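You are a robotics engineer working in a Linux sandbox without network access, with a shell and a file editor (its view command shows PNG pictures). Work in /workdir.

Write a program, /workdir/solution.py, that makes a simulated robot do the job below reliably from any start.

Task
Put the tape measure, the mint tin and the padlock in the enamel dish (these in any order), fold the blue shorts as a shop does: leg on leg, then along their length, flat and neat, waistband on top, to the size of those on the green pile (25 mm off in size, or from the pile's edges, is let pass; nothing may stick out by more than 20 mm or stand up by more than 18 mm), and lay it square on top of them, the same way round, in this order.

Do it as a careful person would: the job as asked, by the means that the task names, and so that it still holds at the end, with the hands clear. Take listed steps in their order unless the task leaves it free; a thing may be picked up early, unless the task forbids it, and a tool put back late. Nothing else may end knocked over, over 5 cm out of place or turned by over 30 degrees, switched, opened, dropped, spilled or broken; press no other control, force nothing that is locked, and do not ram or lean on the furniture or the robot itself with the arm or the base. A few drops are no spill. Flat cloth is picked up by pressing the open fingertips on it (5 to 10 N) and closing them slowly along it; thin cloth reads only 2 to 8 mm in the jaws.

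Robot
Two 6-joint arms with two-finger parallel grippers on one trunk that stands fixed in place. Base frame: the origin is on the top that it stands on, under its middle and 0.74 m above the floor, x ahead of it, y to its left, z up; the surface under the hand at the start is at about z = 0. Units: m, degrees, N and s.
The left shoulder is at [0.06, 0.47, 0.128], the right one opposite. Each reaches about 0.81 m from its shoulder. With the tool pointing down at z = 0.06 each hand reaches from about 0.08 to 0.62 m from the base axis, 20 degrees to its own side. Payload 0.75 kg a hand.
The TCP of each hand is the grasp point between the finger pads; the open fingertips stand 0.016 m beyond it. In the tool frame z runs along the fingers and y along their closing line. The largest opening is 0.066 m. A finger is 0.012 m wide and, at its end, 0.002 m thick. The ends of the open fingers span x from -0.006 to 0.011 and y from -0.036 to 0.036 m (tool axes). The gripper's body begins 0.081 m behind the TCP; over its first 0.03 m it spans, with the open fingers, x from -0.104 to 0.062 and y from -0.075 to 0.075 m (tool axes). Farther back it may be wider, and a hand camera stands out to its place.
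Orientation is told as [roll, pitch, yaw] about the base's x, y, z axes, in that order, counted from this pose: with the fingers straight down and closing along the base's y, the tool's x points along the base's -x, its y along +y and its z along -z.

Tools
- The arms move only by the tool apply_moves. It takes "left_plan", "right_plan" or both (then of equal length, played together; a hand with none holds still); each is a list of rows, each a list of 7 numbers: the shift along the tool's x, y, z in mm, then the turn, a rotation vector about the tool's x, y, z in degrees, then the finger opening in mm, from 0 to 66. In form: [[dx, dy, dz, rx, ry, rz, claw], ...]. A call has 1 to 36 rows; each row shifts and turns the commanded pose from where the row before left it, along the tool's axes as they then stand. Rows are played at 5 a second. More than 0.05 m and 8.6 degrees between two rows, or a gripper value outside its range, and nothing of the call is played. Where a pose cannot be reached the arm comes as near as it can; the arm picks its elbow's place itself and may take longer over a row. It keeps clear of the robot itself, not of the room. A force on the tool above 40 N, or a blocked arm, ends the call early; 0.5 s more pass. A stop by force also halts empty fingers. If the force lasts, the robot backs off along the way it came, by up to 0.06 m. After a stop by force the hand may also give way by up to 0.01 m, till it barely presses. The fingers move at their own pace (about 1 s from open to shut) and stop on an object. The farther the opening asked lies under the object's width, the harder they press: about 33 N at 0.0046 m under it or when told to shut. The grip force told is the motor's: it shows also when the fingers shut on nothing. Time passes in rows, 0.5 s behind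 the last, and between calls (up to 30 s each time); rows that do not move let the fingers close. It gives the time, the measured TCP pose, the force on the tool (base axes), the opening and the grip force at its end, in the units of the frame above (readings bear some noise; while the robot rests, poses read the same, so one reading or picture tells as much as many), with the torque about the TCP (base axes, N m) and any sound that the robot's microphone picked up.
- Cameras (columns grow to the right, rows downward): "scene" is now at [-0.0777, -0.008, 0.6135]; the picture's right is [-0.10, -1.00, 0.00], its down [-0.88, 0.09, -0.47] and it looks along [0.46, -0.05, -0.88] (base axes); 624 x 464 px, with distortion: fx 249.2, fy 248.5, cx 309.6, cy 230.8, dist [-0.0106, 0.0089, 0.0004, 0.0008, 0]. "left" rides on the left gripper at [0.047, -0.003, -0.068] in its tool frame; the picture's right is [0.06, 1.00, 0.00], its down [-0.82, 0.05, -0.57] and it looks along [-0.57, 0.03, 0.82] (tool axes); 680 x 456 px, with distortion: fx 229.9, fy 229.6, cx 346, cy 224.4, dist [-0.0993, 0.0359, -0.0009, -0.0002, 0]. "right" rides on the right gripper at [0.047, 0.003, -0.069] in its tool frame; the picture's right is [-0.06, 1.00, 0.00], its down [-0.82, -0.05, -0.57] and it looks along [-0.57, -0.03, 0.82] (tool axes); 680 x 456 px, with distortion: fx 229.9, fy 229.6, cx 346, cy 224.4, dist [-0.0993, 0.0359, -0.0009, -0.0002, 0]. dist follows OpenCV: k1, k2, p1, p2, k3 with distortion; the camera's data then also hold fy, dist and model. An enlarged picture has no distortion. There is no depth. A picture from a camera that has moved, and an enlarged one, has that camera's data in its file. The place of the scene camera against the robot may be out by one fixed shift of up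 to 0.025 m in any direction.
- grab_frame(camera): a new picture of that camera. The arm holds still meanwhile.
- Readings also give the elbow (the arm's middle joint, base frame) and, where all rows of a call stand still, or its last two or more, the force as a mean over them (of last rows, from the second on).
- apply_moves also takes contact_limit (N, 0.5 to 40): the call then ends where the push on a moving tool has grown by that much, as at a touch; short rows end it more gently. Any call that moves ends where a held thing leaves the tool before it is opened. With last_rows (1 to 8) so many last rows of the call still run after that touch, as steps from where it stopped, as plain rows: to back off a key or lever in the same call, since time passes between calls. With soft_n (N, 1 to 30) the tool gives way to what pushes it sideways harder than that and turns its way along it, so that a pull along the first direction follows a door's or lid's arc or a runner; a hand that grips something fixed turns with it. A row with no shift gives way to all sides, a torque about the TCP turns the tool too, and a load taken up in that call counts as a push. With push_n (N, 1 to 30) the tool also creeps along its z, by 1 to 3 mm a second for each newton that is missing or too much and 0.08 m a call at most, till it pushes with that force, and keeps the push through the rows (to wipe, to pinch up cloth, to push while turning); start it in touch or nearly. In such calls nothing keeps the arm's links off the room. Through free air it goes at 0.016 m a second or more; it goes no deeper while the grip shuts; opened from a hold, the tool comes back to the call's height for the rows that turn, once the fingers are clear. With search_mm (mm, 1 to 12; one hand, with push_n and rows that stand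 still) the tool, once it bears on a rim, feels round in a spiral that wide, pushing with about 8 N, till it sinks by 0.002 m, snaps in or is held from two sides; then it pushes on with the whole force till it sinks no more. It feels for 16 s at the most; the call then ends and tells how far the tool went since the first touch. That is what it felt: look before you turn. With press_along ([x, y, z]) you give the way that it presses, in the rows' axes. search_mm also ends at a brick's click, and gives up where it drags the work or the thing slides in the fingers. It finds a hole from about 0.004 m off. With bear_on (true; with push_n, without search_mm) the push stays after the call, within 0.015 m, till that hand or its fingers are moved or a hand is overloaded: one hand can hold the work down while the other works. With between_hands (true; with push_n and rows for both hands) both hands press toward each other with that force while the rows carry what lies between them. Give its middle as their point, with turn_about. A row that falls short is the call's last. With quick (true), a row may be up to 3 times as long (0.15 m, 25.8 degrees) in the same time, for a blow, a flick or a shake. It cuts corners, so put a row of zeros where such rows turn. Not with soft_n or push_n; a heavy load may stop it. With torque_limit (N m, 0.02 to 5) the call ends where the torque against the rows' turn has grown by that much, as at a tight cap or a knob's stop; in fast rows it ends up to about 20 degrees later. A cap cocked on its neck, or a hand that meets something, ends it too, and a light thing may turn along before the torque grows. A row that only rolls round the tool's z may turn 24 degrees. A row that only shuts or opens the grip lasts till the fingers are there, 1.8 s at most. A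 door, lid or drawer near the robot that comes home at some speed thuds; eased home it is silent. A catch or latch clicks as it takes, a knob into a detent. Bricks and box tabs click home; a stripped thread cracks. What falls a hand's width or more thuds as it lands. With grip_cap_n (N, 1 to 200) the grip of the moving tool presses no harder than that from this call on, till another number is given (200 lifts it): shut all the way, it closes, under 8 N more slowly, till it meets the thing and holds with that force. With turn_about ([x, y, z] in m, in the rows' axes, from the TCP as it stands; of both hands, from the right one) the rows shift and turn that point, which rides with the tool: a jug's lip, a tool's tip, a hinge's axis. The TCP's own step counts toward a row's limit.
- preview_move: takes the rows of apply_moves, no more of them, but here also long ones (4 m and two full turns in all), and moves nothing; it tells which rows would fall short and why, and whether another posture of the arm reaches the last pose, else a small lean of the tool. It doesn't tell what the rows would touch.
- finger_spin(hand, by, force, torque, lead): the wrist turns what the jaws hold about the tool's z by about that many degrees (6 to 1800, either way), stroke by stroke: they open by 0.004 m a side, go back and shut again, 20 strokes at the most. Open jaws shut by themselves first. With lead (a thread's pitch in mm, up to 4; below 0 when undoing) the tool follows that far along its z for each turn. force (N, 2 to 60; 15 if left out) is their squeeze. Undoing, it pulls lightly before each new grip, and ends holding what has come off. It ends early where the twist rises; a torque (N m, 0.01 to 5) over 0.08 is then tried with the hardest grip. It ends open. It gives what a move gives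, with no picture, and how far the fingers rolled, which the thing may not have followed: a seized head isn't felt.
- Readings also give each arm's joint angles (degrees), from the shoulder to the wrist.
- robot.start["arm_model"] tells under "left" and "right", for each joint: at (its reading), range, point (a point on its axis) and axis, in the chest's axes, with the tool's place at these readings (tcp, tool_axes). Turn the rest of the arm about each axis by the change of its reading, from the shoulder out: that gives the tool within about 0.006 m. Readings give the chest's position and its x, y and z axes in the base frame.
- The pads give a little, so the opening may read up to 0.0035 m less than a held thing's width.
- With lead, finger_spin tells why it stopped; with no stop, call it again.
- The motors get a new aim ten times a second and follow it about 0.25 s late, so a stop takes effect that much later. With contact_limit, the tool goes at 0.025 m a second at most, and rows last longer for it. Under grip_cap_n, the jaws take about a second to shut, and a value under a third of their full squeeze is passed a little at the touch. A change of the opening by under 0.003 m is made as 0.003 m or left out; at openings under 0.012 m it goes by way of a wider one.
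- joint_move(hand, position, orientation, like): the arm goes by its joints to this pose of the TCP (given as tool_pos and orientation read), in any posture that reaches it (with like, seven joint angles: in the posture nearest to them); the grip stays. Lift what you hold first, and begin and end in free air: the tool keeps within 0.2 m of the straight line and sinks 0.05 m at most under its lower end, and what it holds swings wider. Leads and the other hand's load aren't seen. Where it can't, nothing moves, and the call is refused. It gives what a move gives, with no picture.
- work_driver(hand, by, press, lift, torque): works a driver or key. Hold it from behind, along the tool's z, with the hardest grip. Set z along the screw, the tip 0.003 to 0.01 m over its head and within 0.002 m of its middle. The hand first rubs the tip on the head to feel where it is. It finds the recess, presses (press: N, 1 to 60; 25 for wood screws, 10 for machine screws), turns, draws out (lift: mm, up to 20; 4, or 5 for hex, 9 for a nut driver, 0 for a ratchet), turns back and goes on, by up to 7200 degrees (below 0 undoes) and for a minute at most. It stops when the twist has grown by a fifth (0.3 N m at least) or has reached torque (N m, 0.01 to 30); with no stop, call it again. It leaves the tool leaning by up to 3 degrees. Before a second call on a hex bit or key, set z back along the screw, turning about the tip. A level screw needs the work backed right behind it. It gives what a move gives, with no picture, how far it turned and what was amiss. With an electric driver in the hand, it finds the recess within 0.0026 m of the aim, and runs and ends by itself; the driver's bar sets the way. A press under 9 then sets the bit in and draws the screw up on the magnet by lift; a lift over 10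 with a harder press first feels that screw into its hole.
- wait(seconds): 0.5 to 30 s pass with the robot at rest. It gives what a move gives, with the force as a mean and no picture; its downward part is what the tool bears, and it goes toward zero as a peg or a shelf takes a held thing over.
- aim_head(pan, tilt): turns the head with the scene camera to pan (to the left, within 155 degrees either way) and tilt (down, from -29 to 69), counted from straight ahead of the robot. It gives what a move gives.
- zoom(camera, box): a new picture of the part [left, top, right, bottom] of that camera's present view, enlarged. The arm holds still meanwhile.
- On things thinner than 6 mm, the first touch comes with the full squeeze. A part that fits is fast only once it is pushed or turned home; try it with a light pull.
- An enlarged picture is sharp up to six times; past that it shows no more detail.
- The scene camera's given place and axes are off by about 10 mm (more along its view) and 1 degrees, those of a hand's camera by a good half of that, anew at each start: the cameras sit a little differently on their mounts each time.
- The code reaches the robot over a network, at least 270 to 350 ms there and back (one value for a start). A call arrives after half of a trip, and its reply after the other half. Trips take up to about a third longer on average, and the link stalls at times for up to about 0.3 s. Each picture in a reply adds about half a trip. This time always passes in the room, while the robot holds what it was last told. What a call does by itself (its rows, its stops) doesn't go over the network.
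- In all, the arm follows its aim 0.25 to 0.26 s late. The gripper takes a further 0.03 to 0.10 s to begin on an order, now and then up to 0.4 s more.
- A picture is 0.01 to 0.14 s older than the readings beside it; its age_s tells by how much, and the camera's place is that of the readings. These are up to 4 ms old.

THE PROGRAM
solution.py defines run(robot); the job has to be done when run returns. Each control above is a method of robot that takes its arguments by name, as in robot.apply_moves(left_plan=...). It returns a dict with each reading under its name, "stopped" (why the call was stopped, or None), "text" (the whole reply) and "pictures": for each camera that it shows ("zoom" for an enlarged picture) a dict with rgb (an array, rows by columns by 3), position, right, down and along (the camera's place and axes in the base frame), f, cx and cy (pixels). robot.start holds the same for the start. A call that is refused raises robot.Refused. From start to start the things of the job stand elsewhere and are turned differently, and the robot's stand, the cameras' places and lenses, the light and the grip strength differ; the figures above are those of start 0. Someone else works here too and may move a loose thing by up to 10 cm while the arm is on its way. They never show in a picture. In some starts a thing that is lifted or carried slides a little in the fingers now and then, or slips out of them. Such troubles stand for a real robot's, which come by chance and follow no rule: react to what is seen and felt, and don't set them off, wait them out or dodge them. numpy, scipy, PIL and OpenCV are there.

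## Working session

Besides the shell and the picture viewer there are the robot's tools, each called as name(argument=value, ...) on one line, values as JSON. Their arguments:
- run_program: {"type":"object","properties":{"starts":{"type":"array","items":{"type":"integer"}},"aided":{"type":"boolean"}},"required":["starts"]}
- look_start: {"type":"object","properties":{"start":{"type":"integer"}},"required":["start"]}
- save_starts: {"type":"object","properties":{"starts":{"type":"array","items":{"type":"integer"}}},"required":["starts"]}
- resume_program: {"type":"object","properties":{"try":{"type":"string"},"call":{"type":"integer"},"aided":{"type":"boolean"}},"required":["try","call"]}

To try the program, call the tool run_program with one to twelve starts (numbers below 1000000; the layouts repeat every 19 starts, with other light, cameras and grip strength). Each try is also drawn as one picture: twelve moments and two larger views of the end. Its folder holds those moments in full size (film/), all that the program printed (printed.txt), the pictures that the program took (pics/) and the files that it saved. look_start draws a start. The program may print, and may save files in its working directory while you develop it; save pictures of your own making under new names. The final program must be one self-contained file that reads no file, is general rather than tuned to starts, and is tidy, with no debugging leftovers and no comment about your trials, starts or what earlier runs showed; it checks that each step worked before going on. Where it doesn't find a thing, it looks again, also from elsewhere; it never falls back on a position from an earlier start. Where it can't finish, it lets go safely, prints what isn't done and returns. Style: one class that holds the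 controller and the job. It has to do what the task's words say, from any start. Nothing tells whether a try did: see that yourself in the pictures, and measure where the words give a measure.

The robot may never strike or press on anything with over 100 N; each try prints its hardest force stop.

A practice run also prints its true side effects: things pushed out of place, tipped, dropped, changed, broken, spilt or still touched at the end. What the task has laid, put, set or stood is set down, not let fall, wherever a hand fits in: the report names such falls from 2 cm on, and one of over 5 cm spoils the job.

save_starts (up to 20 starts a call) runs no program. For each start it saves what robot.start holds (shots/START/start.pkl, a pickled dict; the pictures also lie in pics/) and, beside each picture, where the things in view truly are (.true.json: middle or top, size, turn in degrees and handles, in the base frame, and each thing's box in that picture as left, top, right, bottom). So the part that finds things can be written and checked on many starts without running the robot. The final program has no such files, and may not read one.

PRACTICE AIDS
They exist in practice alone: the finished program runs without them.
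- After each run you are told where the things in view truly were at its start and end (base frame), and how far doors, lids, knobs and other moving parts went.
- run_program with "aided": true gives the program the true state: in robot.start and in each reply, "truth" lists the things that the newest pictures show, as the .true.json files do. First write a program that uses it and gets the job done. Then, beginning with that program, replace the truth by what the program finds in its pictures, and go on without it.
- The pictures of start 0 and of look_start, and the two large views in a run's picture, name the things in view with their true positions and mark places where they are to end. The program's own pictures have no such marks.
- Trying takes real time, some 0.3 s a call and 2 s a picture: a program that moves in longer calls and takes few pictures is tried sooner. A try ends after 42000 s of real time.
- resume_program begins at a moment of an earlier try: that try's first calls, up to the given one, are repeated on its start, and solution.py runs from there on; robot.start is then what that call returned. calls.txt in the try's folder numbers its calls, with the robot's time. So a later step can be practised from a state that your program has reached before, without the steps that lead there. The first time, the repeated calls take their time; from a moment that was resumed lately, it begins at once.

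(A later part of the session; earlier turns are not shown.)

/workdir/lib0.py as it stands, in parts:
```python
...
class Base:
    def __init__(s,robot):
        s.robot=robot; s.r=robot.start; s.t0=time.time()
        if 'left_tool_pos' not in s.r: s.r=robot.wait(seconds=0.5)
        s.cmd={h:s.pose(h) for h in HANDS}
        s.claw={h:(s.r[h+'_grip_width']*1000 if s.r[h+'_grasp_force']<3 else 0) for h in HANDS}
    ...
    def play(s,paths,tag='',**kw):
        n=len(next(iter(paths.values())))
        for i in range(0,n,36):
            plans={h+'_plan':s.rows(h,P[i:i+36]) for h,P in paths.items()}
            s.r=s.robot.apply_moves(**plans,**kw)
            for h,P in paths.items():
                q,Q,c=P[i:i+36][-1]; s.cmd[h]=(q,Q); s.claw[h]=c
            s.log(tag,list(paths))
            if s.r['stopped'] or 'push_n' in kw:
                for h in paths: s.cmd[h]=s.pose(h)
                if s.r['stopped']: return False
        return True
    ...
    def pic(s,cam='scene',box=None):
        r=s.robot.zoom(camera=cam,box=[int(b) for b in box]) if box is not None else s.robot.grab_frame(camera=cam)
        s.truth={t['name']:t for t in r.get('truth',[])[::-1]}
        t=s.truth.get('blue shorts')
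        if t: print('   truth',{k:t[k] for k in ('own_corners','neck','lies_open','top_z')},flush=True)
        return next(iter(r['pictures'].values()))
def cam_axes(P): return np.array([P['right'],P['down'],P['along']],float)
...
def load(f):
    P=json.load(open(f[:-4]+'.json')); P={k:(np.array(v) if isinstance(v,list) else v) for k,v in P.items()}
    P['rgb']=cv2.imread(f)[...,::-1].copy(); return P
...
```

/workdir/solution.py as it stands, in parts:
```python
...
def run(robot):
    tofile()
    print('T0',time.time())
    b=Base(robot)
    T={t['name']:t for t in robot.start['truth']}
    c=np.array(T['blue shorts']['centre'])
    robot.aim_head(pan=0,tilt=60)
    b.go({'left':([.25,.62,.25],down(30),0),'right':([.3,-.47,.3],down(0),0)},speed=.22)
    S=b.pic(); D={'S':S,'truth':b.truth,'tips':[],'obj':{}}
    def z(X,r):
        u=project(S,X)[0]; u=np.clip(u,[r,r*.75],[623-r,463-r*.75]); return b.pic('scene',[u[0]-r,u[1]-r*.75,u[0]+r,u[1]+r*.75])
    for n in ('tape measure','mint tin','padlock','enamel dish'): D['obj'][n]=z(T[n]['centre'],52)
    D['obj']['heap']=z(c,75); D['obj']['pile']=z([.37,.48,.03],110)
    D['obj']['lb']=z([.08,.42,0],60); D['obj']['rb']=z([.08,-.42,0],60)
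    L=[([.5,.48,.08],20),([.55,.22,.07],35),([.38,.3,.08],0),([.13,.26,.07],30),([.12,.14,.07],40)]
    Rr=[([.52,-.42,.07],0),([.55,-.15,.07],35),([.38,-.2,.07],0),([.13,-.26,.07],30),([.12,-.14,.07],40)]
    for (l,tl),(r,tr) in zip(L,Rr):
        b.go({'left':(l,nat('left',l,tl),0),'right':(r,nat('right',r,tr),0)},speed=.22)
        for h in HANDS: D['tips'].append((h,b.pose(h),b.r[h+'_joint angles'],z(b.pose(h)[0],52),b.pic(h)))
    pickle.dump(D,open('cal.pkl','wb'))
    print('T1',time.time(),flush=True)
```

View /workdir/v/a.png

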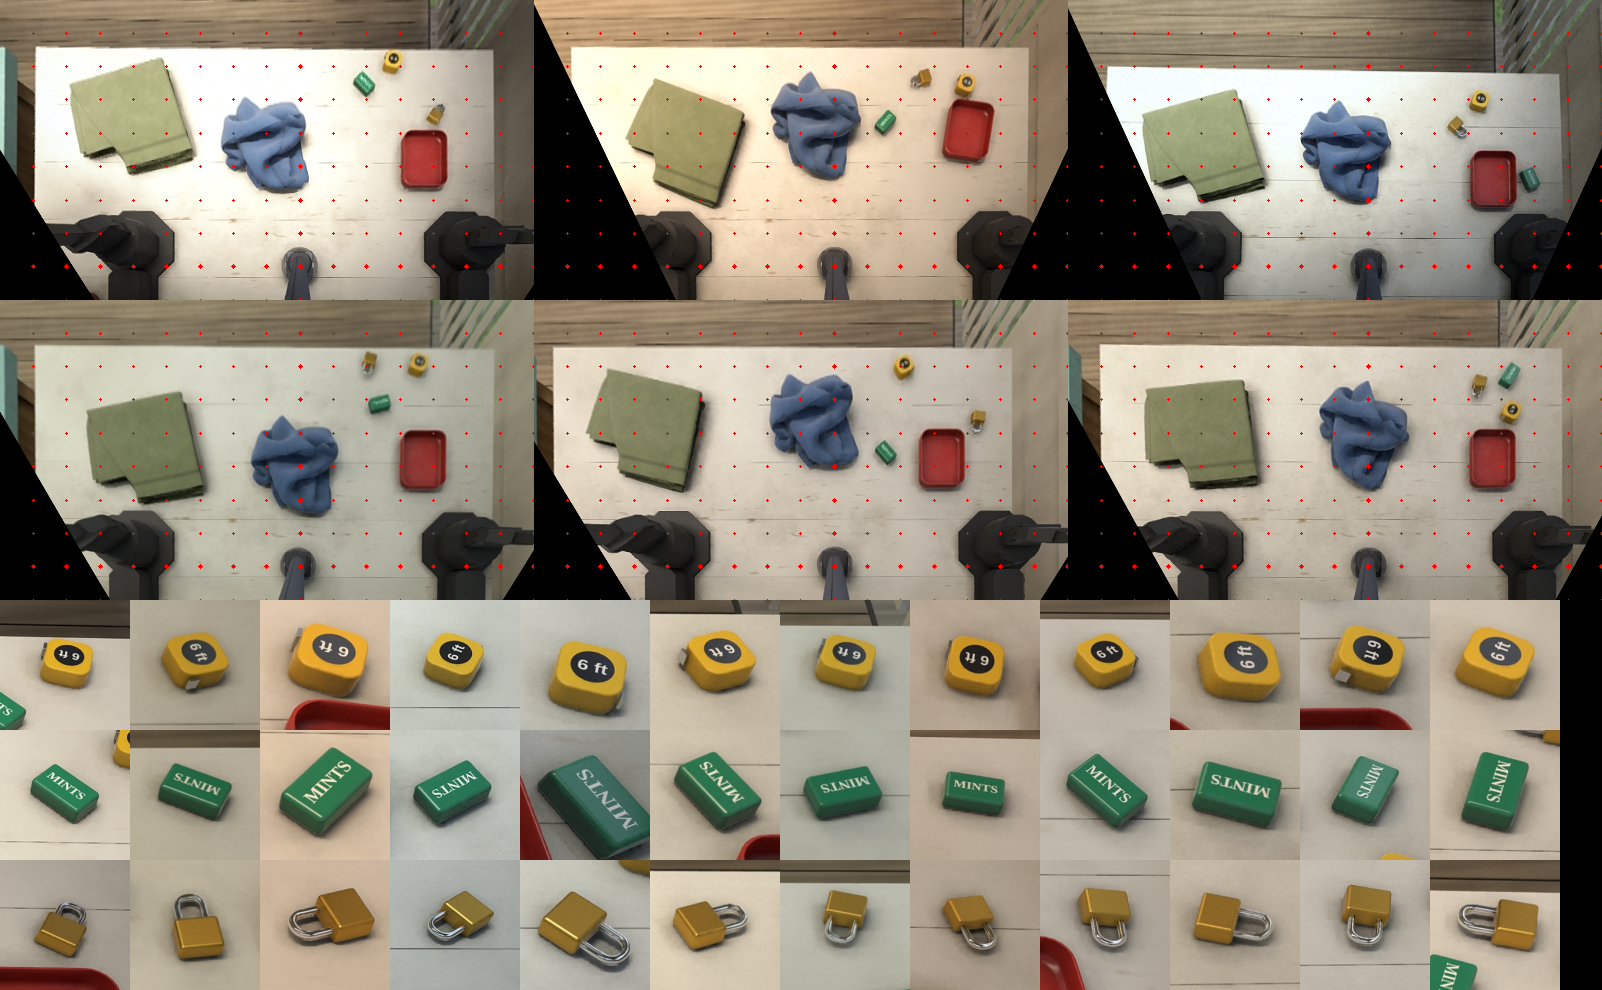

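```bash
cd /workdir; mkdir -p src; cat > src/10_head.py <<'EOF'
"""Put three small things in the dish, then spread, fold and stack the blue shorts."""
import cv2
import numpy as np
from scipy import ndimage
from scipy.optimize import least_squares
from scipy.spatial.transform import Rotation as Rot

HANDS = ("left", "right")
SIDE = {"left": 1, "right": -1}
OTHER = {"left": "right", "right": "left"}
SHOULDER = {h: np.array([0.06, 0.47 * SIDE[h], 0.128]) for h in HANDS}
UPPER_ARM, FOREARM, WRIST = 0.3058, 0.300, 0.200
FINGERS_DOWN = np.diag([-1.0, 1.0, -1.0])
TIP = 0.016
UP = np.array([0.0, 0.0, 1.0])
ROW_S = 0.2

# Colour, size (across the grip, along it, height), corner radius, and the place in
# the dish (along, across, direction of the grip).
THINGS = {
    "padlock": ("yellow", (0.036, 0.032, 0.016), 0.003, (-0.016, -0.029, 90)),
    "mint tin": ("mint", (0.036, 0.058, 0.018), 0.005, (0.043, 0.0, 0)),
    "tape measure": ("yellow", (0.046, 0.046, 0.020), 0.012, (-0.030, 0.023, 0)),
}
DISH_SIZE, DISH_RADIUS, DISH_FLOOR = (0.160, 0.125, 0.025), 0.025, 0.004


class Unfinished(Exception):
    """A step of the job cannot be completed."""


def unit(v):
    v = np.asarray(v, float)
    return v / max(np.linalg.norm(v), 1e-12)


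def heading(degrees):
    return np.array([np.cos(np.radians(degrees)), np.sin(np.radians(degrees))])


def bearing(v):
    return np.degrees(np.arctan2(v[1], v[0]))


def wrap(degrees, period=360):
    return (degrees + period / 2) % period - period / 2


def turned(points, degrees):
    c, s = heading(degrees)
    return np.asarray(points, float) @ np.array([[c, s], [-s, c]])


def at(xy, z):
    return np.array([xy[0], xy[1], z], float)


def tool_axes(yaw, lean=0.0, toward=0.0):
    """Fingers down and turned by yaw, then leaned so that they point toward a bearing."""
    axis = at(heading(toward - 90), 0)
    turn = Rot.from_rotvec(np.radians(lean) * axis) * Rot.from_euler("z", yaw, degrees=True)
    return turn.as_matrix() @ FINGERS_DOWN


def project(pic, points):
    local = (np.reshape(points, (-1, 3)) - pic["position"]) @ pic["axes"].T
    flat = local[:, :2] / np.maximum(local[:, 2:], 1e-3)
    r2 = np.minimum((flat ** 2).sum(1, keepdims=True), 9)
    return flat * (1 + pic["dist"][0] * r2 + pic["dist"][1] * r2 ** 2) * pic["focal"] + pic["centre"]


def on_plane(pic, pixels, z=0.0):
    """Where the rays through these pixels meet the level z."""
    bent = flat = (np.reshape(pixels, (-1, 2)) - pic["centre"]) / pic["focal"]
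    for _ in range(6):
        r2 = (flat ** 2).sum(1, keepdims=True)
        flat = bent / (1 + pic["dist"][0] * r2 + pic["dist"][1] * r2 ** 2)
    rays = np.c_[flat, np.ones(len(flat))] @ pic["axes"]
    return (pic["position"] + rays * ((z - pic["position"][2]) / rays[:, 2])[:, None])[:, :2]


def colour_mask(rgb, colour):
    """Pixels of a colour, in a picture that is balanced so that the table is white."""
    r, g, b = np.moveaxis(rgb + 0.02, -1, 0)
    rules = {
        "blue": lambda: (b > 1.33 * r) & (b > 1.12 * g),
        "red": lambda: (r > 1.7 * g) & (g < 1.45 * b),
        "yellow": lambda: (r > 1.9 * b) & (g > 1.5 * b) & (r > g),
        "mint": lambda: (g > 1.35 * r) & (g > 0.97 * b) & (b > r),
        "olive": lambda: (g > 1.17 * b) & (g > 1.02 * r) & (r > b),
        "table": lambda: (g > 0.55) & (abs(r - b) < 0.2 * g),
    }
    return cv2.morphologyEx(rules[colour]().astype(np.uint8), cv2.MORPH_OPEN, np.ones((3, 3)))


def outlines(mask):
    """Outer contours of a mask, the largest first."""
    found = cv2.findContours(mask, cv2.RETR_EXTERNAL, cv2.CHAIN_APPROX_NONE)[0]
    return [c[:, 0] for c in sorted(found, key=cv2.contourArea, reverse=True) if len(c) > 12]


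def area(points):
    return cv2.contourArea(np.float32(points))

EOF
cat > src/20_ctrl.py <<'EOF'

class Job:
    """The controller of both arms and the job that it does."""

    def __init__(self, robot):
        self.robot = robot
        self.reading = robot.start
        self.command = {h: self.pose(h) for h in HANDS}
        self.aim = dict(self.command)
        self.claw = {h: 1000 * self.width(h) for h in HANDS}
        self.camera_error = np.zeros(6)
        self.overview = None
        self.white = None
        self.far_edge = None

    # ---- Arms ----

    def pose(self, hand):
        turn = Rot.from_euler("xyz", self.reading[hand + "_orientation"], degrees=True)
        return np.array(self.reading[hand + "_tool_pos"]), turn.as_matrix() @ FINGERS_DOWN

    def width(self, hand):
        return self.reading[hand + "_grip_width"]

    @staticmethod
    def outward(hand, point):
        return bearing(np.asarray(point)[:2] - SHOULDER[hand][:2])

    def natural(self, hand, point, lean=0.0):
        out = self.outward(hand, point)
        return tool_axes(out, lean, out)

    @staticmethod
    def joints(hand, point, axes):
        """Joint angles in radians, counted from the arm stretched straight up."""
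        wrist = point - WRIST * axes[:, 2] - SHOULDER[hand]
        span = min(np.linalg.norm(wrist), UPPER_ARM + FOREARM - 1e-6)
        elbow = np.pi - np.arccos((UPPER_ARM ** 2 + FOREARM ** 2 - span ** 2) / (2 * UPPER_ARM * FOREARM))
        lift = np.arctan2(np.hypot(*wrist[:2]), wrist[2]) - np.arcsin(FOREARM * np.sin(elbow) / span)
        swing = np.arctan2(wrist[1], wrist[0])
        m = Rot.from_euler("ZY", [swing, lift + elbow]).as_matrix().T @ axes
        return np.array([swing, lift, elbow, np.arctan2(m[1, 2], m[0, 2]),
                         np.arccos(np.clip(m[2, 2], -1, 1)), np.arctan2(m[2, 1], -m[2, 0])])

    def play(self, paths, **options):
        """Send paths of (point, axes, claw) as rows; False if the robot stopped them."""
        for first in range(0, len(next(iter(paths.values()))), 36):
            plans = {}
            for hand, path in paths.items():
                plans[hand + "_plan"] = rows = []
                for point, axes, claw in path[first:first + 36]:
                    self.aim[hand], self.claw[hand] = (point, axes), claw
                    last, last_axes = self.command[hand]
                    turn = Rot.from_matrix(last_axes.T @ axes).as_rotvec(degrees=True)
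                    row = [*(1000 * (point - last) @ last_axes), *turn, np.clip(claw, 0, 66)]
                    rows.append([float(v) for v in row])
                    self.command[hand] = (point, axes)
            self.reading = self.robot.apply_moves(**plans, **options)
            if self.reading["stopped"]:
                for hand in paths:
                    self.aim[hand] = self.command[hand] = self.pose(hand)
                return False
        return True

    def move(self, *legs, **options):
        """Go through legs of {hand: (point, axes, claw)}, where None keeps a value.

        A leg may also give its "speed" and its least number of "rows".
        """
        hands = [h for h in HANDS if any(h in leg for leg in legs)]
        state = {h: (*self.aim[h], self.claw[h]) for h in hands}
        paths = {h: [] for h in hands}
        for leg in legs:
            goal = {h: [old if new is None else np.asarray(new, float)
                        for old, new in zip(state[h], leg.get(h, [None] * 3))] for h in hands}
            turn = {h: Rot.from_matrix(goal[h][1] @ state[h][1].T).as_rotvec() for h in hands}
            rows = leg.get("rows", 1)
            for h in hands:
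                rows = max(rows, np.linalg.norm(goal[h][0] - state[h][0]) / (leg.get("speed", 0.2) * ROW_S),
                           np.degrees(np.linalg.norm(turn[h])) / 7)
            for t in np.linspace(0, 1, int(np.ceil(rows)) + 1)[1:]:
                for h in hands:
                    point, axes, claw = state[h]
                    paths[h].append((point + t * (goal[h][0] - point),
                                     Rot.from_rotvec(t * turn[h]).as_matrix() @ axes,
                                     claw + t * (goal[h][2] - claw)))
            state = goal
        return self.play(paths, **options)

    def step(self, hand, point=None, axes=None, claw=None, **leg):
        return self.move({hand: (point, axes, claw), **leg})

    def rest_pose(self, hand):
        point = np.array([0.22, 0.66, 0.24] if hand == "left" else [0.30, -0.52, 0.30])
        return point, self.natural(hand, point), None

    def park(self, *hands):
        """Raise the hands and take them out of the scene camera's view of the table."""
        rise = {h: (at(self.aim[h][0], max(self.aim[h][0][2], 0.14)), None, None) for h in hands}
        self.move(rise, {h: self.rest_pose(h) for h in hands})

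    # ---- Cameras ----

    def picture(self, raw, scene=True):
        """A picture with its camera model, corrected by the calibration."""
        error = self.camera_error if scene else np.zeros(6)
        axes = np.array([raw["right"], raw["down"], raw["along"]], float)
        return {"raw": raw, "position": raw["position"] + error[:3],
                "axes": Rot.from_rotvec(error[3:]).apply(axes),
                "focal": np.array([raw["f"], raw.get("fy", raw["f"])]),
                "centre": np.array([raw["cx"], raw["cy"]]), "dist": raw.get("dist", np.zeros(5))}

    def balanced(self, pic):
        """Add the picture's colours, scaled so that the table in it is white."""
        rgb = cv2.GaussianBlur(pic["raw"]["rgb"].astype(np.float32), (0, 0), 0.8)
        sample = rgb[::3, ::3].reshape(-1, 3)
        least = sample.min(1)
        pale = (least > 0.7 * np.percentile(least, 97)) & (sample.max(1) < 250)
        pic["rgb"] = rgb / np.maximum(np.median(sample[pale] if pale.any() else sample, axis=0), 1)
        return pic

    def frame(self, camera):
        raw = self.robot.grab_frame(camera=camera)["pictures"][camera]
        return self.balanced(self.picture(raw, camera == "scene"))

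    def look(self, centre, half_x, half_y):
        """An enlarged scene picture of the level rectangle around a point."""
        corners = [np.add(centre, (a * half_x, b * half_y, 0)) for a in (-1, 1) for b in (-1, 1)]
        pixels = project(self.overview, corners)
        size = np.array(self.overview["raw"]["rgb"].shape[1::-1])
        low = np.clip(pixels.min(0), 0, size - 40)
        high = np.clip(pixels.max(0), low + 40, size)
        reply = self.robot.zoom(camera="scene", box=[int(v) for v in (*low, *high)])
        return self.balanced(self.picture(reply["pictures"]["zoom"]))

    def sight_fingertip(self, hand):
        """The picture, place and pixel of the shut fingers' outermost corner, if it shows clearly."""
        point, axes = self.pose(hand)
        pic = self.look(point, 0.10, 0.11)
        bright = pic["rgb"].max(2)
        dark = (bright < 1.5 * np.percentile(bright, 12)).astype(np.uint8)
        shapes = outlines(cv2.morphologyEx(dark, cv2.MORPH_OPEN, np.ones((3, 3))))
        if not shapes:
            return None
        corners = np.array([point + axes @ (x, y, TIP) for x in (-0.006, 0.006) for y in (-0.002, 0.002)])
        pixels = project(pic, corners)
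        along = unit(pixels.mean(0) - project(pic, point)[0])
        scale = pic["focal"][0] / np.linalg.norm(point - pic["position"])
        edge = shapes[0][np.linalg.norm(shapes[0] - pixels.mean(0), axis=1) < 0.06 * scale]
        if not len(edge):
            return None
        reach = edge @ along
        pixel = edge[reach > reach.max() - 0.0007 * scale].mean(0)
        ring = pixel + 0.010 * scale * np.array([heading(a) for a in range(0, 360, 6)])
        around = ndimage.map_coordinates(bright, ring.T[::-1], order=1, mode="nearest")
        if not 0.08 < np.mean(around < 1.8 * np.percentile(bright, 12)) < 0.36:
            return None
        return pic["raw"], corners[np.argmax(pixels @ along)], pixel

    def calibrate(self):
        """Find where the scene camera truly is, from the fingertips at known places."""
        self.reading = self.robot.aim_head(pan=5, tilt=52)
        self.overview = self.frame("scene")
        spots = [(0.45, 0.16, 0.125, 0), (0.50, 0.42, 0.09, 0), (0.33, 0.36, 0.11, 0), (0.12, 0.17, 0.125, 38),
                 (0.40, 0.25, 0.15, 0), (0.42, 0.48, 0.12, 0), (0.14, 0.24, 0.14, 30)]
        sightings = []

        def misses(error):
            self.camera_error = error
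            seen = [on_plane(self.picture(raw), pixel, p[2])[0] - p[:2] for raw, p, pixel in sightings]
            return np.r_[np.ravel(seen) / 0.003, error / 0.015]

        for count, (x, y, z, lean) in enumerate(spots, 1):
            places = {h: np.array([x, y * SIDE[h], z]) for h in HANDS}
            self.move({h: (p, self.natural(h, p, lean), 0) for h, p in places.items()})
            sightings += filter(None, [self.sight_fingertip(h) for h in HANDS])
            if count >= 4:
                fit = least_squares(misses, np.zeros(6), loss="soft_l1")
                agreeing = np.sum(np.linalg.norm(misses(fit.x)[:-6].reshape(-1, 2), axis=1) < 2.5)
                if agreeing >= 7:
                    break
        if agreeing < 4:
            raise Unfinished("the scene camera could not be calibrated")
        self.park(*HANDS)
        self.overview = self.frame("scene")
        self.far_edge = self.find_far_edge()

    def find_far_edge(self):
        xs, ys = np.arange(0.45, 0.85, 0.002), np.arange(-0.45, 0.6, 0.02)
        pixels = project(self.overview, [(x, y, 0) for x in xs for y in ys])
        pale = ndimage.map_coordinates(self.overview["rgb"].min(2), pixels.T[::-1], order=1, mode="nearest")
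        profile = np.percentile(pale.reshape(len(xs), -1), 70, axis=1)
        return xs[np.argmin(np.gradient(ndimage.gaussian_filter1d(profile, 2)))]

EOF
cat > src/30_things.py <<'EOF'
    # ---- The small things ----

    @staticmethod
    def fit_box(pic, outline, size, radius, floor=0.0):
        """Middle, turn and misfit of the lying rounded box whose silhouette has this outline."""
        angles = np.arange(0, 360, 7.5)
        ways = heading(angles).T
        reach = np.minimum(*[(on_plane(pic, outline, floor + z) @ ways.T).max(0)
                             for z in (0.002, size[2] - 0.001)])
        fits = []
        for yaw in range(0, 180, 2):
            model = np.abs(heading(angles - yaw)).T @ (np.array(size[:2]) / 2 - radius) + radius
            middle = 2 * (reach - model) @ ways / len(ways)
            rest = reach - model - ways @ middle
            fits.append((np.hypot(rest.std(), 0.5 * rest.mean()), yaw, middle))
        misfit, yaw, middle = min(fits, key=lambda fit: fit[0])
        return middle, yaw, misfit

    @staticmethod
    def shackle_turn(pic, middle, yaw):
        """The padlock's turn, such that its shackle points a quarter turn further on."""
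        patch = [(a, b) for a in np.linspace(-0.012, 0.012, 13) for b in np.linspace(0.026, 0.042, 9)]
        colour = pic["rgb"].max(2) - pic["rgb"].min(2)
        detail = ndimage.gaussian_gradient_magnitude(pic["rgb"][..., 1], 1.0)
        detail[ndimage.maximum_filter(colour, 7) > 0.25] = 0

        def steel(turn):
            pixels = project(pic, [at(p, 0.008) for p in middle + turned(patch, turn)])
            return np.median(ndimage.map_coordinates(detail, pixels.T[::-1], order=1))

        return max((yaw + quarter for quarter in range(0, 360, 90)), key=steel)

    def spot(self, pic, colour, size, radius):
        """The best match for a box of this colour and size in a picture, or None."""
        fits = [self.fit_box(pic, outline, size, radius)
                for outline in outlines(colour_mask(pic["rgb"], colour))[:8]]
        fits = [fit for fit in fits if 0 < fit[0][0] < self.far_edge and fit[2] < 0.07 * size[0]]
        return min(fits, key=lambda fit: fit[2])[:2] if fits else None

    def locate(self, name, colour, size, radius):
        """Search the table for a thing and measure it in a close picture."""
        for attempt in range(4):
            wide = self.look((0.38, -0.28, 0), 0.30, 0.32) if attempt % 2 == 0 else self.frame("scene")
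            rough = self.spot(wide, colour, size, radius)
            if rough:
                pic = self.look(at(rough[0], 0), 0.12, 0.12)
                found = self.spot(pic, colour, size, radius)
                if found:
                    return (found[0], self.shackle_turn(pic, *found)) if name == "padlock" else found
            if attempt == 1:
                self.step("right", (0.20, -0.58, 0.36))
        raise Unfinished(f"the {name} was not found")

    def locate_dish(self):
        return self.locate("dish", "red", DISH_SIZE, DISH_RADIUS)

    def still_below(self, name, middle):
        """Whether the right hand's camera sees the thing where it was measured."""
        pic = self.frame("right")
        colour, size, radius, _ = THINGS[name]
        places = [self.fit_box(pic, outline, size, radius)[0]
                  for outline in outlines(colour_mask(pic["rgb"], colour))[:3]]
        return any(np.linalg.norm(place - middle) < 0.025 for place in places)

    def settle(self, hand, point):
        """Take out the sideways error that the joints' friction leaves; gives the shift."""
        shift = at(point - self.pose(hand)[0], 0)
        self.step(hand, self.aim[hand][0] + shift)
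        return at(self.aim[hand][0] - point, 0)

    def carry_to_dish(self, name, middle, yaw, dish_middle, dish_yaw):
        """One try at moving a thing to its place in the dish."""
        hand = "right"
        _, size, _, (along, across, slot_yaw) = THINGS[name]
        slot = dish_middle + turned((along, across), dish_yaw)
        symmetry = {"padlock": 360, "mint tin": 180, "tape measure": 90}[name]
        out, slot_out = self.outward(hand, middle), self.outward(hand, slot)
        choices = []
        for extra in range(0, 360, min(symmetry, 180)):
            take = out + wrap(yaw + 90 + extra - out)
            for flip in range(0, 360, max(symmetry, 180)):
                put = slot_out + wrap(dish_yaw + slot_yaw + 90 + flip + (extra if symmetry == 360 else 0) - slot_out)
                fingers = [middle + way * 0.036 * heading(take + 90) for way in (-1, 1)]
                gap = min((np.abs(turned(f - dish_middle, -dish_yaw)) - np.array(DISH_SIZE[:2]) / 2).max()
                          for f in fingers)
                choices.append((max(abs(take - out), abs(put - slot_out)) + 1e4 * max(0, 0.012 - gap), take, put))
        _, take, put = min(choices)
        opening = min(66, 1000 * size[0] + 22)
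        grip, high = TIP + 0.004, TIP + 0.052
        self.move({hand: (at(middle, 0.13), tool_axes(out + (take - out) / 2), opening)},
                  {hand: (at(middle, 0.11), tool_axes(take), None)}, {hand: (at(middle, 0.055), None, None)})
        shift = self.settle(hand, at(middle, 0))
        if not self.still_below(name, middle):
            return
        self.step(hand, at(middle, grip) + shift, speed=0.06)
        if self.pose(hand)[0][2] > grip + 0.010:
            return
        self.step(hand, claw=0, rows=6)
        self.step(hand, at(middle, high + 0.008), speed=0.1)
        if self.width(hand) < 0.012:
            return
        self.move({hand: (at((middle + slot) / 2, high + 0.004), tool_axes((take + put) / 2), None)},
                  {hand: (at(slot, high), tool_axes(put), None), "speed": 0.12})
        if self.width(hand) < 0.012:
            return
        shift = self.settle(hand, at(slot, 0))
        self.step(hand, at(slot, grip + DISH_FLOOR - 0.003) + shift, speed=0.06)
        self.step(hand, claw=1000 * self.width(hand) + 10, rows=3)

    def fill_dish(self):
        """Move the things until a fresh look shows all three in the dish."""
        dish_yaw = 0
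        for _ in range(12):
            dish_middle, yaw = self.locate_dish()
            dish_yaw += wrap(yaw - dish_yaw, 180)
            for name, thing in THINGS.items():
                middle, yaw = self.locate(name, *thing[:3])
                inset = np.array(DISH_SIZE[:2]) / 2 - np.abs(turned(middle - dish_middle, -dish_yaw))
                if inset.min() < 0.016:
                    self.carry_to_dish(name, middle, yaw, dish_middle, dish_yaw)
                    self.park("right")
                    break
            else:
                return
        raise Unfinished(f"the {name} could not be put in the dish")

EOF
cat > src/90_run.py <<'EOF'

def run(robot):
    Job(robot).run()
EOF
cat > dev.py <<'EOF'
"""dev wrapper: logs calls, truth and method results"""
import sys, time, pickle, numpy as np, functools, traceback, os
np.set_printoptions(precision=4,suppress=True,linewidth=220,legacy='1.25')
from job import *
class Spy:
    def __init__(s,robot):
        s._r=robot; s.Refused=robot.Refused; s.start=robot.start; s.t0=time.time(); s.n=0; s.truth={}; s.f=open('calls.pkl','wb'); s.job=None; s.t=0
        s._truth(s.start)
    def _truth(s,r):
        for t in r.get('truth',[]):
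            if t['name']!='folded green shorts' or t['centre'][2]>.016: s.truth[t['name']]=t
    def __getattr__(s,name):
        def call(**kw):
            r=getattr(s._r,name)(**kw); s.n+=1; s._truth(r); s.t=r.get('time',s.t)
            pics=sorted(p for p in os.listdir('pics') if p.endswith('png')) if r['pictures'] else []
            pickle.dump(dict(n=s.n,name=name,kw=kw,reply={k:v for k,v in r.items() if k!='pictures'},aim=dict(s.job.aim),command=dict(s.job.command),pic=pics[-1] if pics else None,cam=s.job.camera_error),s.f); s.f.flush()
            who=[f.name for f in traceback.extract_stack() if f.filename.endswith(('job.py','solution.py')) and f.name not in('move','play','step','look','frame')][-1]
            if name=='apply_moves':
                for h in HANDS:
                    if h+'_plan' in kw:
                        p=np.array(r[h+'_tool_pos'])
                        log(f"#{s.n} {r['time']:.1f}|{time.time()-s.t0:.0f} {who} {h[0]} p={np.round(p,3)} e={np.round((p-s.job.aim[h][0])*1000)} F={r[h+'_contact_force']} w={r[h+'_grip_width']*1000:.1f}",r['stopped'] or '')
            elif pics:
                t=s.truth.get('blue shorts'); s.pic=pics[-1]
                log(f"#{s.n} {who} {pics[-1]}",(t['own_corners'],t['neck'],t['lies_open'],t['top_z']) if t and t['top_z']!=.089 else '')
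            return r
        return call
LOG=None
def log(*a):
    global LOG
    LOG=LOG or open('log.txt','w'); print(*a,file=LOG,flush=True)
def trace(cls,*names):
    for n in names:
        def w(f,n=n):
            @functools.wraps(f)
            def g(self,*a,**k):
                r=f(self,*a,**k); log('  >',n,[x for x in a if isinstance(x,str)],str(r)[:300].replace('\n',' ')); return r
            return g
        setattr(cls,n,w(getattr(cls,n)))
def make(cls,robot):
    spy=Spy(robot); j=cls(spy); spy.job=j; j.start_no=int(os.getcwd().split('start')[-1].split('_')[0]); return j
def calls(d):
    out=[]
    with open(d+'/calls.pkl','rb') as f:
        while True:
            try: out.append(pickle.load(f))
            except EOFError: return out
EOF
cat > build.sh <<'EOF'
cd /workdir; cat src/*.py > job.py; python3 -c "import job"
EOF
sh build.sh
cat > t_things.py <<'EOF'
from dev import *
import cal1,glob
j=Job.__new__(Job)
for f in sorted(glob.glob('runs/005*/cal.pkl')):
    D=pickle.load(open(f,'rb')); j.camera_error=cal1.fit(D)[0]
    j.overview=j.balanced(j.picture(D['S'])); j.far_edge=j.find_far_edge(); print(f[9:16],round(j.far_edge,3),end=' ')
    for n,th in [*THINGS.items(),('enamel dish',('red',DISH_SIZE,DISH_RADIUS))]:
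        pic=j.balanced(j.picture(D['obj'][n])); r=j.spot(pic,*th[:3]); t=D['truth'][n]; w=j.spot(j.overview,*th[:3])
        if not r: print(n,'NONE',end=''); continue
        m,y=r; c=np.array(t['centre'][:2])
        fits=sorted(round(j.fit_box(pic,o,*th[1:3])[2]*1000,1) for o in outlines(colour_mask(pic['rgb'],th[0]))[:2])
        if n=='padlock': y=j.shackle_turn(pic,m,y); m=m+turned((0,.014),y)
        print('|',np.round((m-c)*1000).astype(int),wrap(y-t['yaw']-(90 if n in('mint tin','enamel dish') else 0),{'padlock':360,'tape measure':90}.get(n,180)),fits,'' if w and np.linalg.norm(w[0]-r[0])<.02 else 'WIDE',end='')
    print()
EOF
python3 t_things.py
```

```text
start0/ 0.658 | [0 0] 1.0 [0.9, 4.1] WIDE| [3 1] 0.0 [0.9] WIDE| [ 2 -1] 1.0 [0.3, 6.1] | [ 3 -4] 0.0 [1.7] 
start1/ 0.608 | [2 0] 0.0 [0.9, 12.0] WIDE| [5 0] -1.0 [0.7] WIDE| [5 0] -1.0 [0.3, 7.9] WIDE| [ 4 -2] -1.0 [1.3] 
start10 0.66 | [ 5 -2] 0.0 [0.9, 5.7] WIDE| [ 4 -1] 0.0 [0.8] | [ 5 -3] 1.0 [0.4, 4.4] | [ 5 -3] 1.0 [1.1] 
start11 0.664 | [ 6 -2] 0.0 [1.1, 5.4] WIDE| [4 2] 0.0 [0.9] WIDE| [5 1] -1.0 [0.4] WIDE| [4 0] 0.0 [1.1] 
start13 0.594 | [-8 -2] 0.0 [1.1, 2.8] WIDE| [-8 -5] 2.0 [0.9] | [-12   1] -1.0 [0.6, 4.2] | [-5 -7] 2.0 [2.2] 
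start17 0.656 | [4 0] -1.0 [1.0, 3.5] WIDE| [ 5 -2] 2.0 [0.9] WIDE| [ 4 -3] -1.0 [0.4, 4.4] WIDE| [ 5 -6] 2.0 [1.4, 42.0] 
start18 0.662 | [7 1] -1.0 [1.0, 3.4] WIDE| [3 2] 0.0 [0.6] WIDE| [ 3 -1] 0.0 [0.3, 5.2] WIDE| [2 0] 0.0 [1.0] 
start3/ 0.608 | [0 2] -2.0 [1.0] WIDE| [2 1] -1.0 [0.7] WIDE| [-1  1] 0.0 [0.3, 5.7] | [0 1] 0.0 [1.2] 
start4/ 0.66 | [ 6 -3] 1.0 [1.0] WIDE| [ 4 -1] 1.0 [0.7] | [5 0] 1.0 [0.3] WIDE| [ 5 -5] 0.0 [1.2] 
start5/ 0.608 | [3 0] 0.0 [0.9] WIDE| [ 1 -1] 1.0 [0.7] WIDE| [-2 -2] -1.0 [0.3] WIDE| [ 1 -2] 0.0 [1.3] 
start6/ 0.664 | [ 8 -2] 0.0 [1.1, 3.2] WIDE| [ 6 -2] 1.0 [0.7, 17.0] WIDE| [ 6 -3] 0.0 [0.4, 4.6] | [ 5 -5] 0.0 [1.2] 
start7/ 0.658 | [ 3 -1] 1.0 [0.9, 3.4] WIDE| [ 4 -1] 0.0 [0.6] WIDE| [3 0] 1.0 [0.2, 4.2] | [ 5 -4] 1.0 [1.4] 
```

```bash
cd /workdir; python3 - <<'EOF'
s=open('src/30_things.py').read()
a=s.index('    def spot('); b=s.index('    def still_below(')
s=s[:a]+'''    @staticmethod
    def inset(points, dish):
        """How far inside the dish's rim these points lie."""
        return (np.array(DISH_SIZE[:2]) / 2 - np.abs(turned(points - dish[0], -dish[1]))).min(-1)

    def boxes(self, pic, colour, size, radius, dish):
        """Matches for a box of this colour and size outside the dish, the best first."""
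        fits = [self.fit_box(pic, outline, size, radius)
                for outline in outlines(colour_mask(pic["rgb"], colour))[:30]]
        fits = [(middle, yaw, misfit / size[0]) for middle, yaw, misfit in fits
                if 0 < middle[0] < self.far_edge and abs(middle[1]) < 0.6 and misfit < 0.2 * size[0]
                and (dish is None or self.inset(middle, dish) < 0.014)]
        return sorted(fits, key=lambda fit: fit[2])

    def locate(self, name, colour, size, radius, dish=None):
        """Search the table for a thing and measure its middle and turn in a close picture."""
        for attempt, tolerance in enumerate((0.055, 0.055, 0.07, 0.2)):
            if attempt == 1:
                self.step("right", (0.20, -0.58, 0.36))
            wide = self.look((0.38, 0.2 if attempt == 2 else -0.28, 0), 0.30, 0.32)
            for rough, _, _ in self.boxes(wide, colour, size, radius, dish)[:2]:
                pic = self.look(at(rough, 0), 0.12, 0.12)
                for middle, yaw, misfit in self.boxes(pic, colour, size, radius, dish)[:1]:
                    if misfit < tolerance:
                        return middle, self.shackle_turn(pic, middle, yaw) if name == "padlock" else yaw
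        raise Unfinished(f"the {name} was not found")

    def inspect_dish(self, last_yaw):
        """The dish's middle and turn, and the area that each colour covers in it."""
        middle, yaw = self.locate("dish", "red", DISH_SIZE, DISH_RADIUS)
        dish = middle, last_yaw + wrap(yaw - last_yaw, 180)
        pic = self.look(at(middle, 0), 0.12, 0.12)
        covered = {}
        for colour in ("yellow", "mint"):
            shapes = [on_plane(pic, outline, 0.015) for outline in outlines(colour_mask(pic["rgb"], colour))]
            covered[colour] = sum(area(s) for s in shapes if self.inset(s.mean(0), dish) > 0.014)
        return dish, covered

'''+s[b:]
s=s.replace('''def carry_to_dish(self, name, middle, yaw, dish_middle, dish_yaw):
        """One try at moving a thing to its place in the dish."""
        hand = "right"
''','''def carry_to_dish(self, name, middle, yaw, dish):
        """One try at moving a thing to its place in the dish."""
        hand = "right"
        dish_middle, dish_yaw = dish
''')
a=s.index('                gap = min(('); b=s.index('                choices.append')
s=s[:a]+'                gap = -self.inset(np.array(fingers), dish).max()\n'+s[b:]
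a=s.index('    def fill_dish(')
s=s[:a]+'''    def fill_dish(self):
        """Move each thing, again if need be, until it shows in the dish."""
        dish, covered = self.inspect_dish(0)
        for name, (colour, size, radius, _) in THINGS.items():
            enough = covered[colour] + 0.6 * size[0] * size[1]
            for _ in range(6):
                self.carry_to_dish(name, *self.locate(name, colour, size, radius, dish), dish)
                self.park("right")
                dish, covered = self.inspect_dish(dish[1])
                if covered[colour] > enough:
                    break
            else:
                raise Unfinished(f"the {name} could not be put in the dish")

'''
open('src/30_things.py','w').write(s)
EOF
sh build.sh
cat > solution.py <<'EOF'
import sys; sys.path.insert(0,'/workdir')
from dev import *
trace(Job,'locate','inspect_dish','still_below')
class J(Job):
    S=[]
    def sight_fingertip(s,h):
        r=Job.sight_fingertip(s,h); s.S.append((h,s.pose(h),r,s.robot.pic)); return r
def run(robot):
    j=make(J,robot)
    j.calibrate(); pickle.dump(j.S,open('sight.pkl','wb')); log('cam',j.camera_error,j.far_edge)
    j.fill_dish()
    c=j.robot.truth['blue shorts']['centre']
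    for P,lean in [({'left':(.13,.27),'right':(.52,-.35)},0),({'left':(.1,.13),'right':(.52,-.17)},0),({'left':(.1,.13),'right':(.56,-.12)},35)]:
        j.move({h:(at(p,.12),j.natural(h,p,lean),0) for h,p in P.items()},{h:(at(p,.05),None,0) for h,p in P.items()})
        for z in (.03,.016,.008,0,-.008): j.move({**{h:(at(p,z),None,0) for h,p in P.items()},'rows':1},{'rows':2,'left':(None,)*3})
        j.move({h:(at(p,.12),None,0) for h,p in P.items()})
EOF
```

```text
(no output)
```

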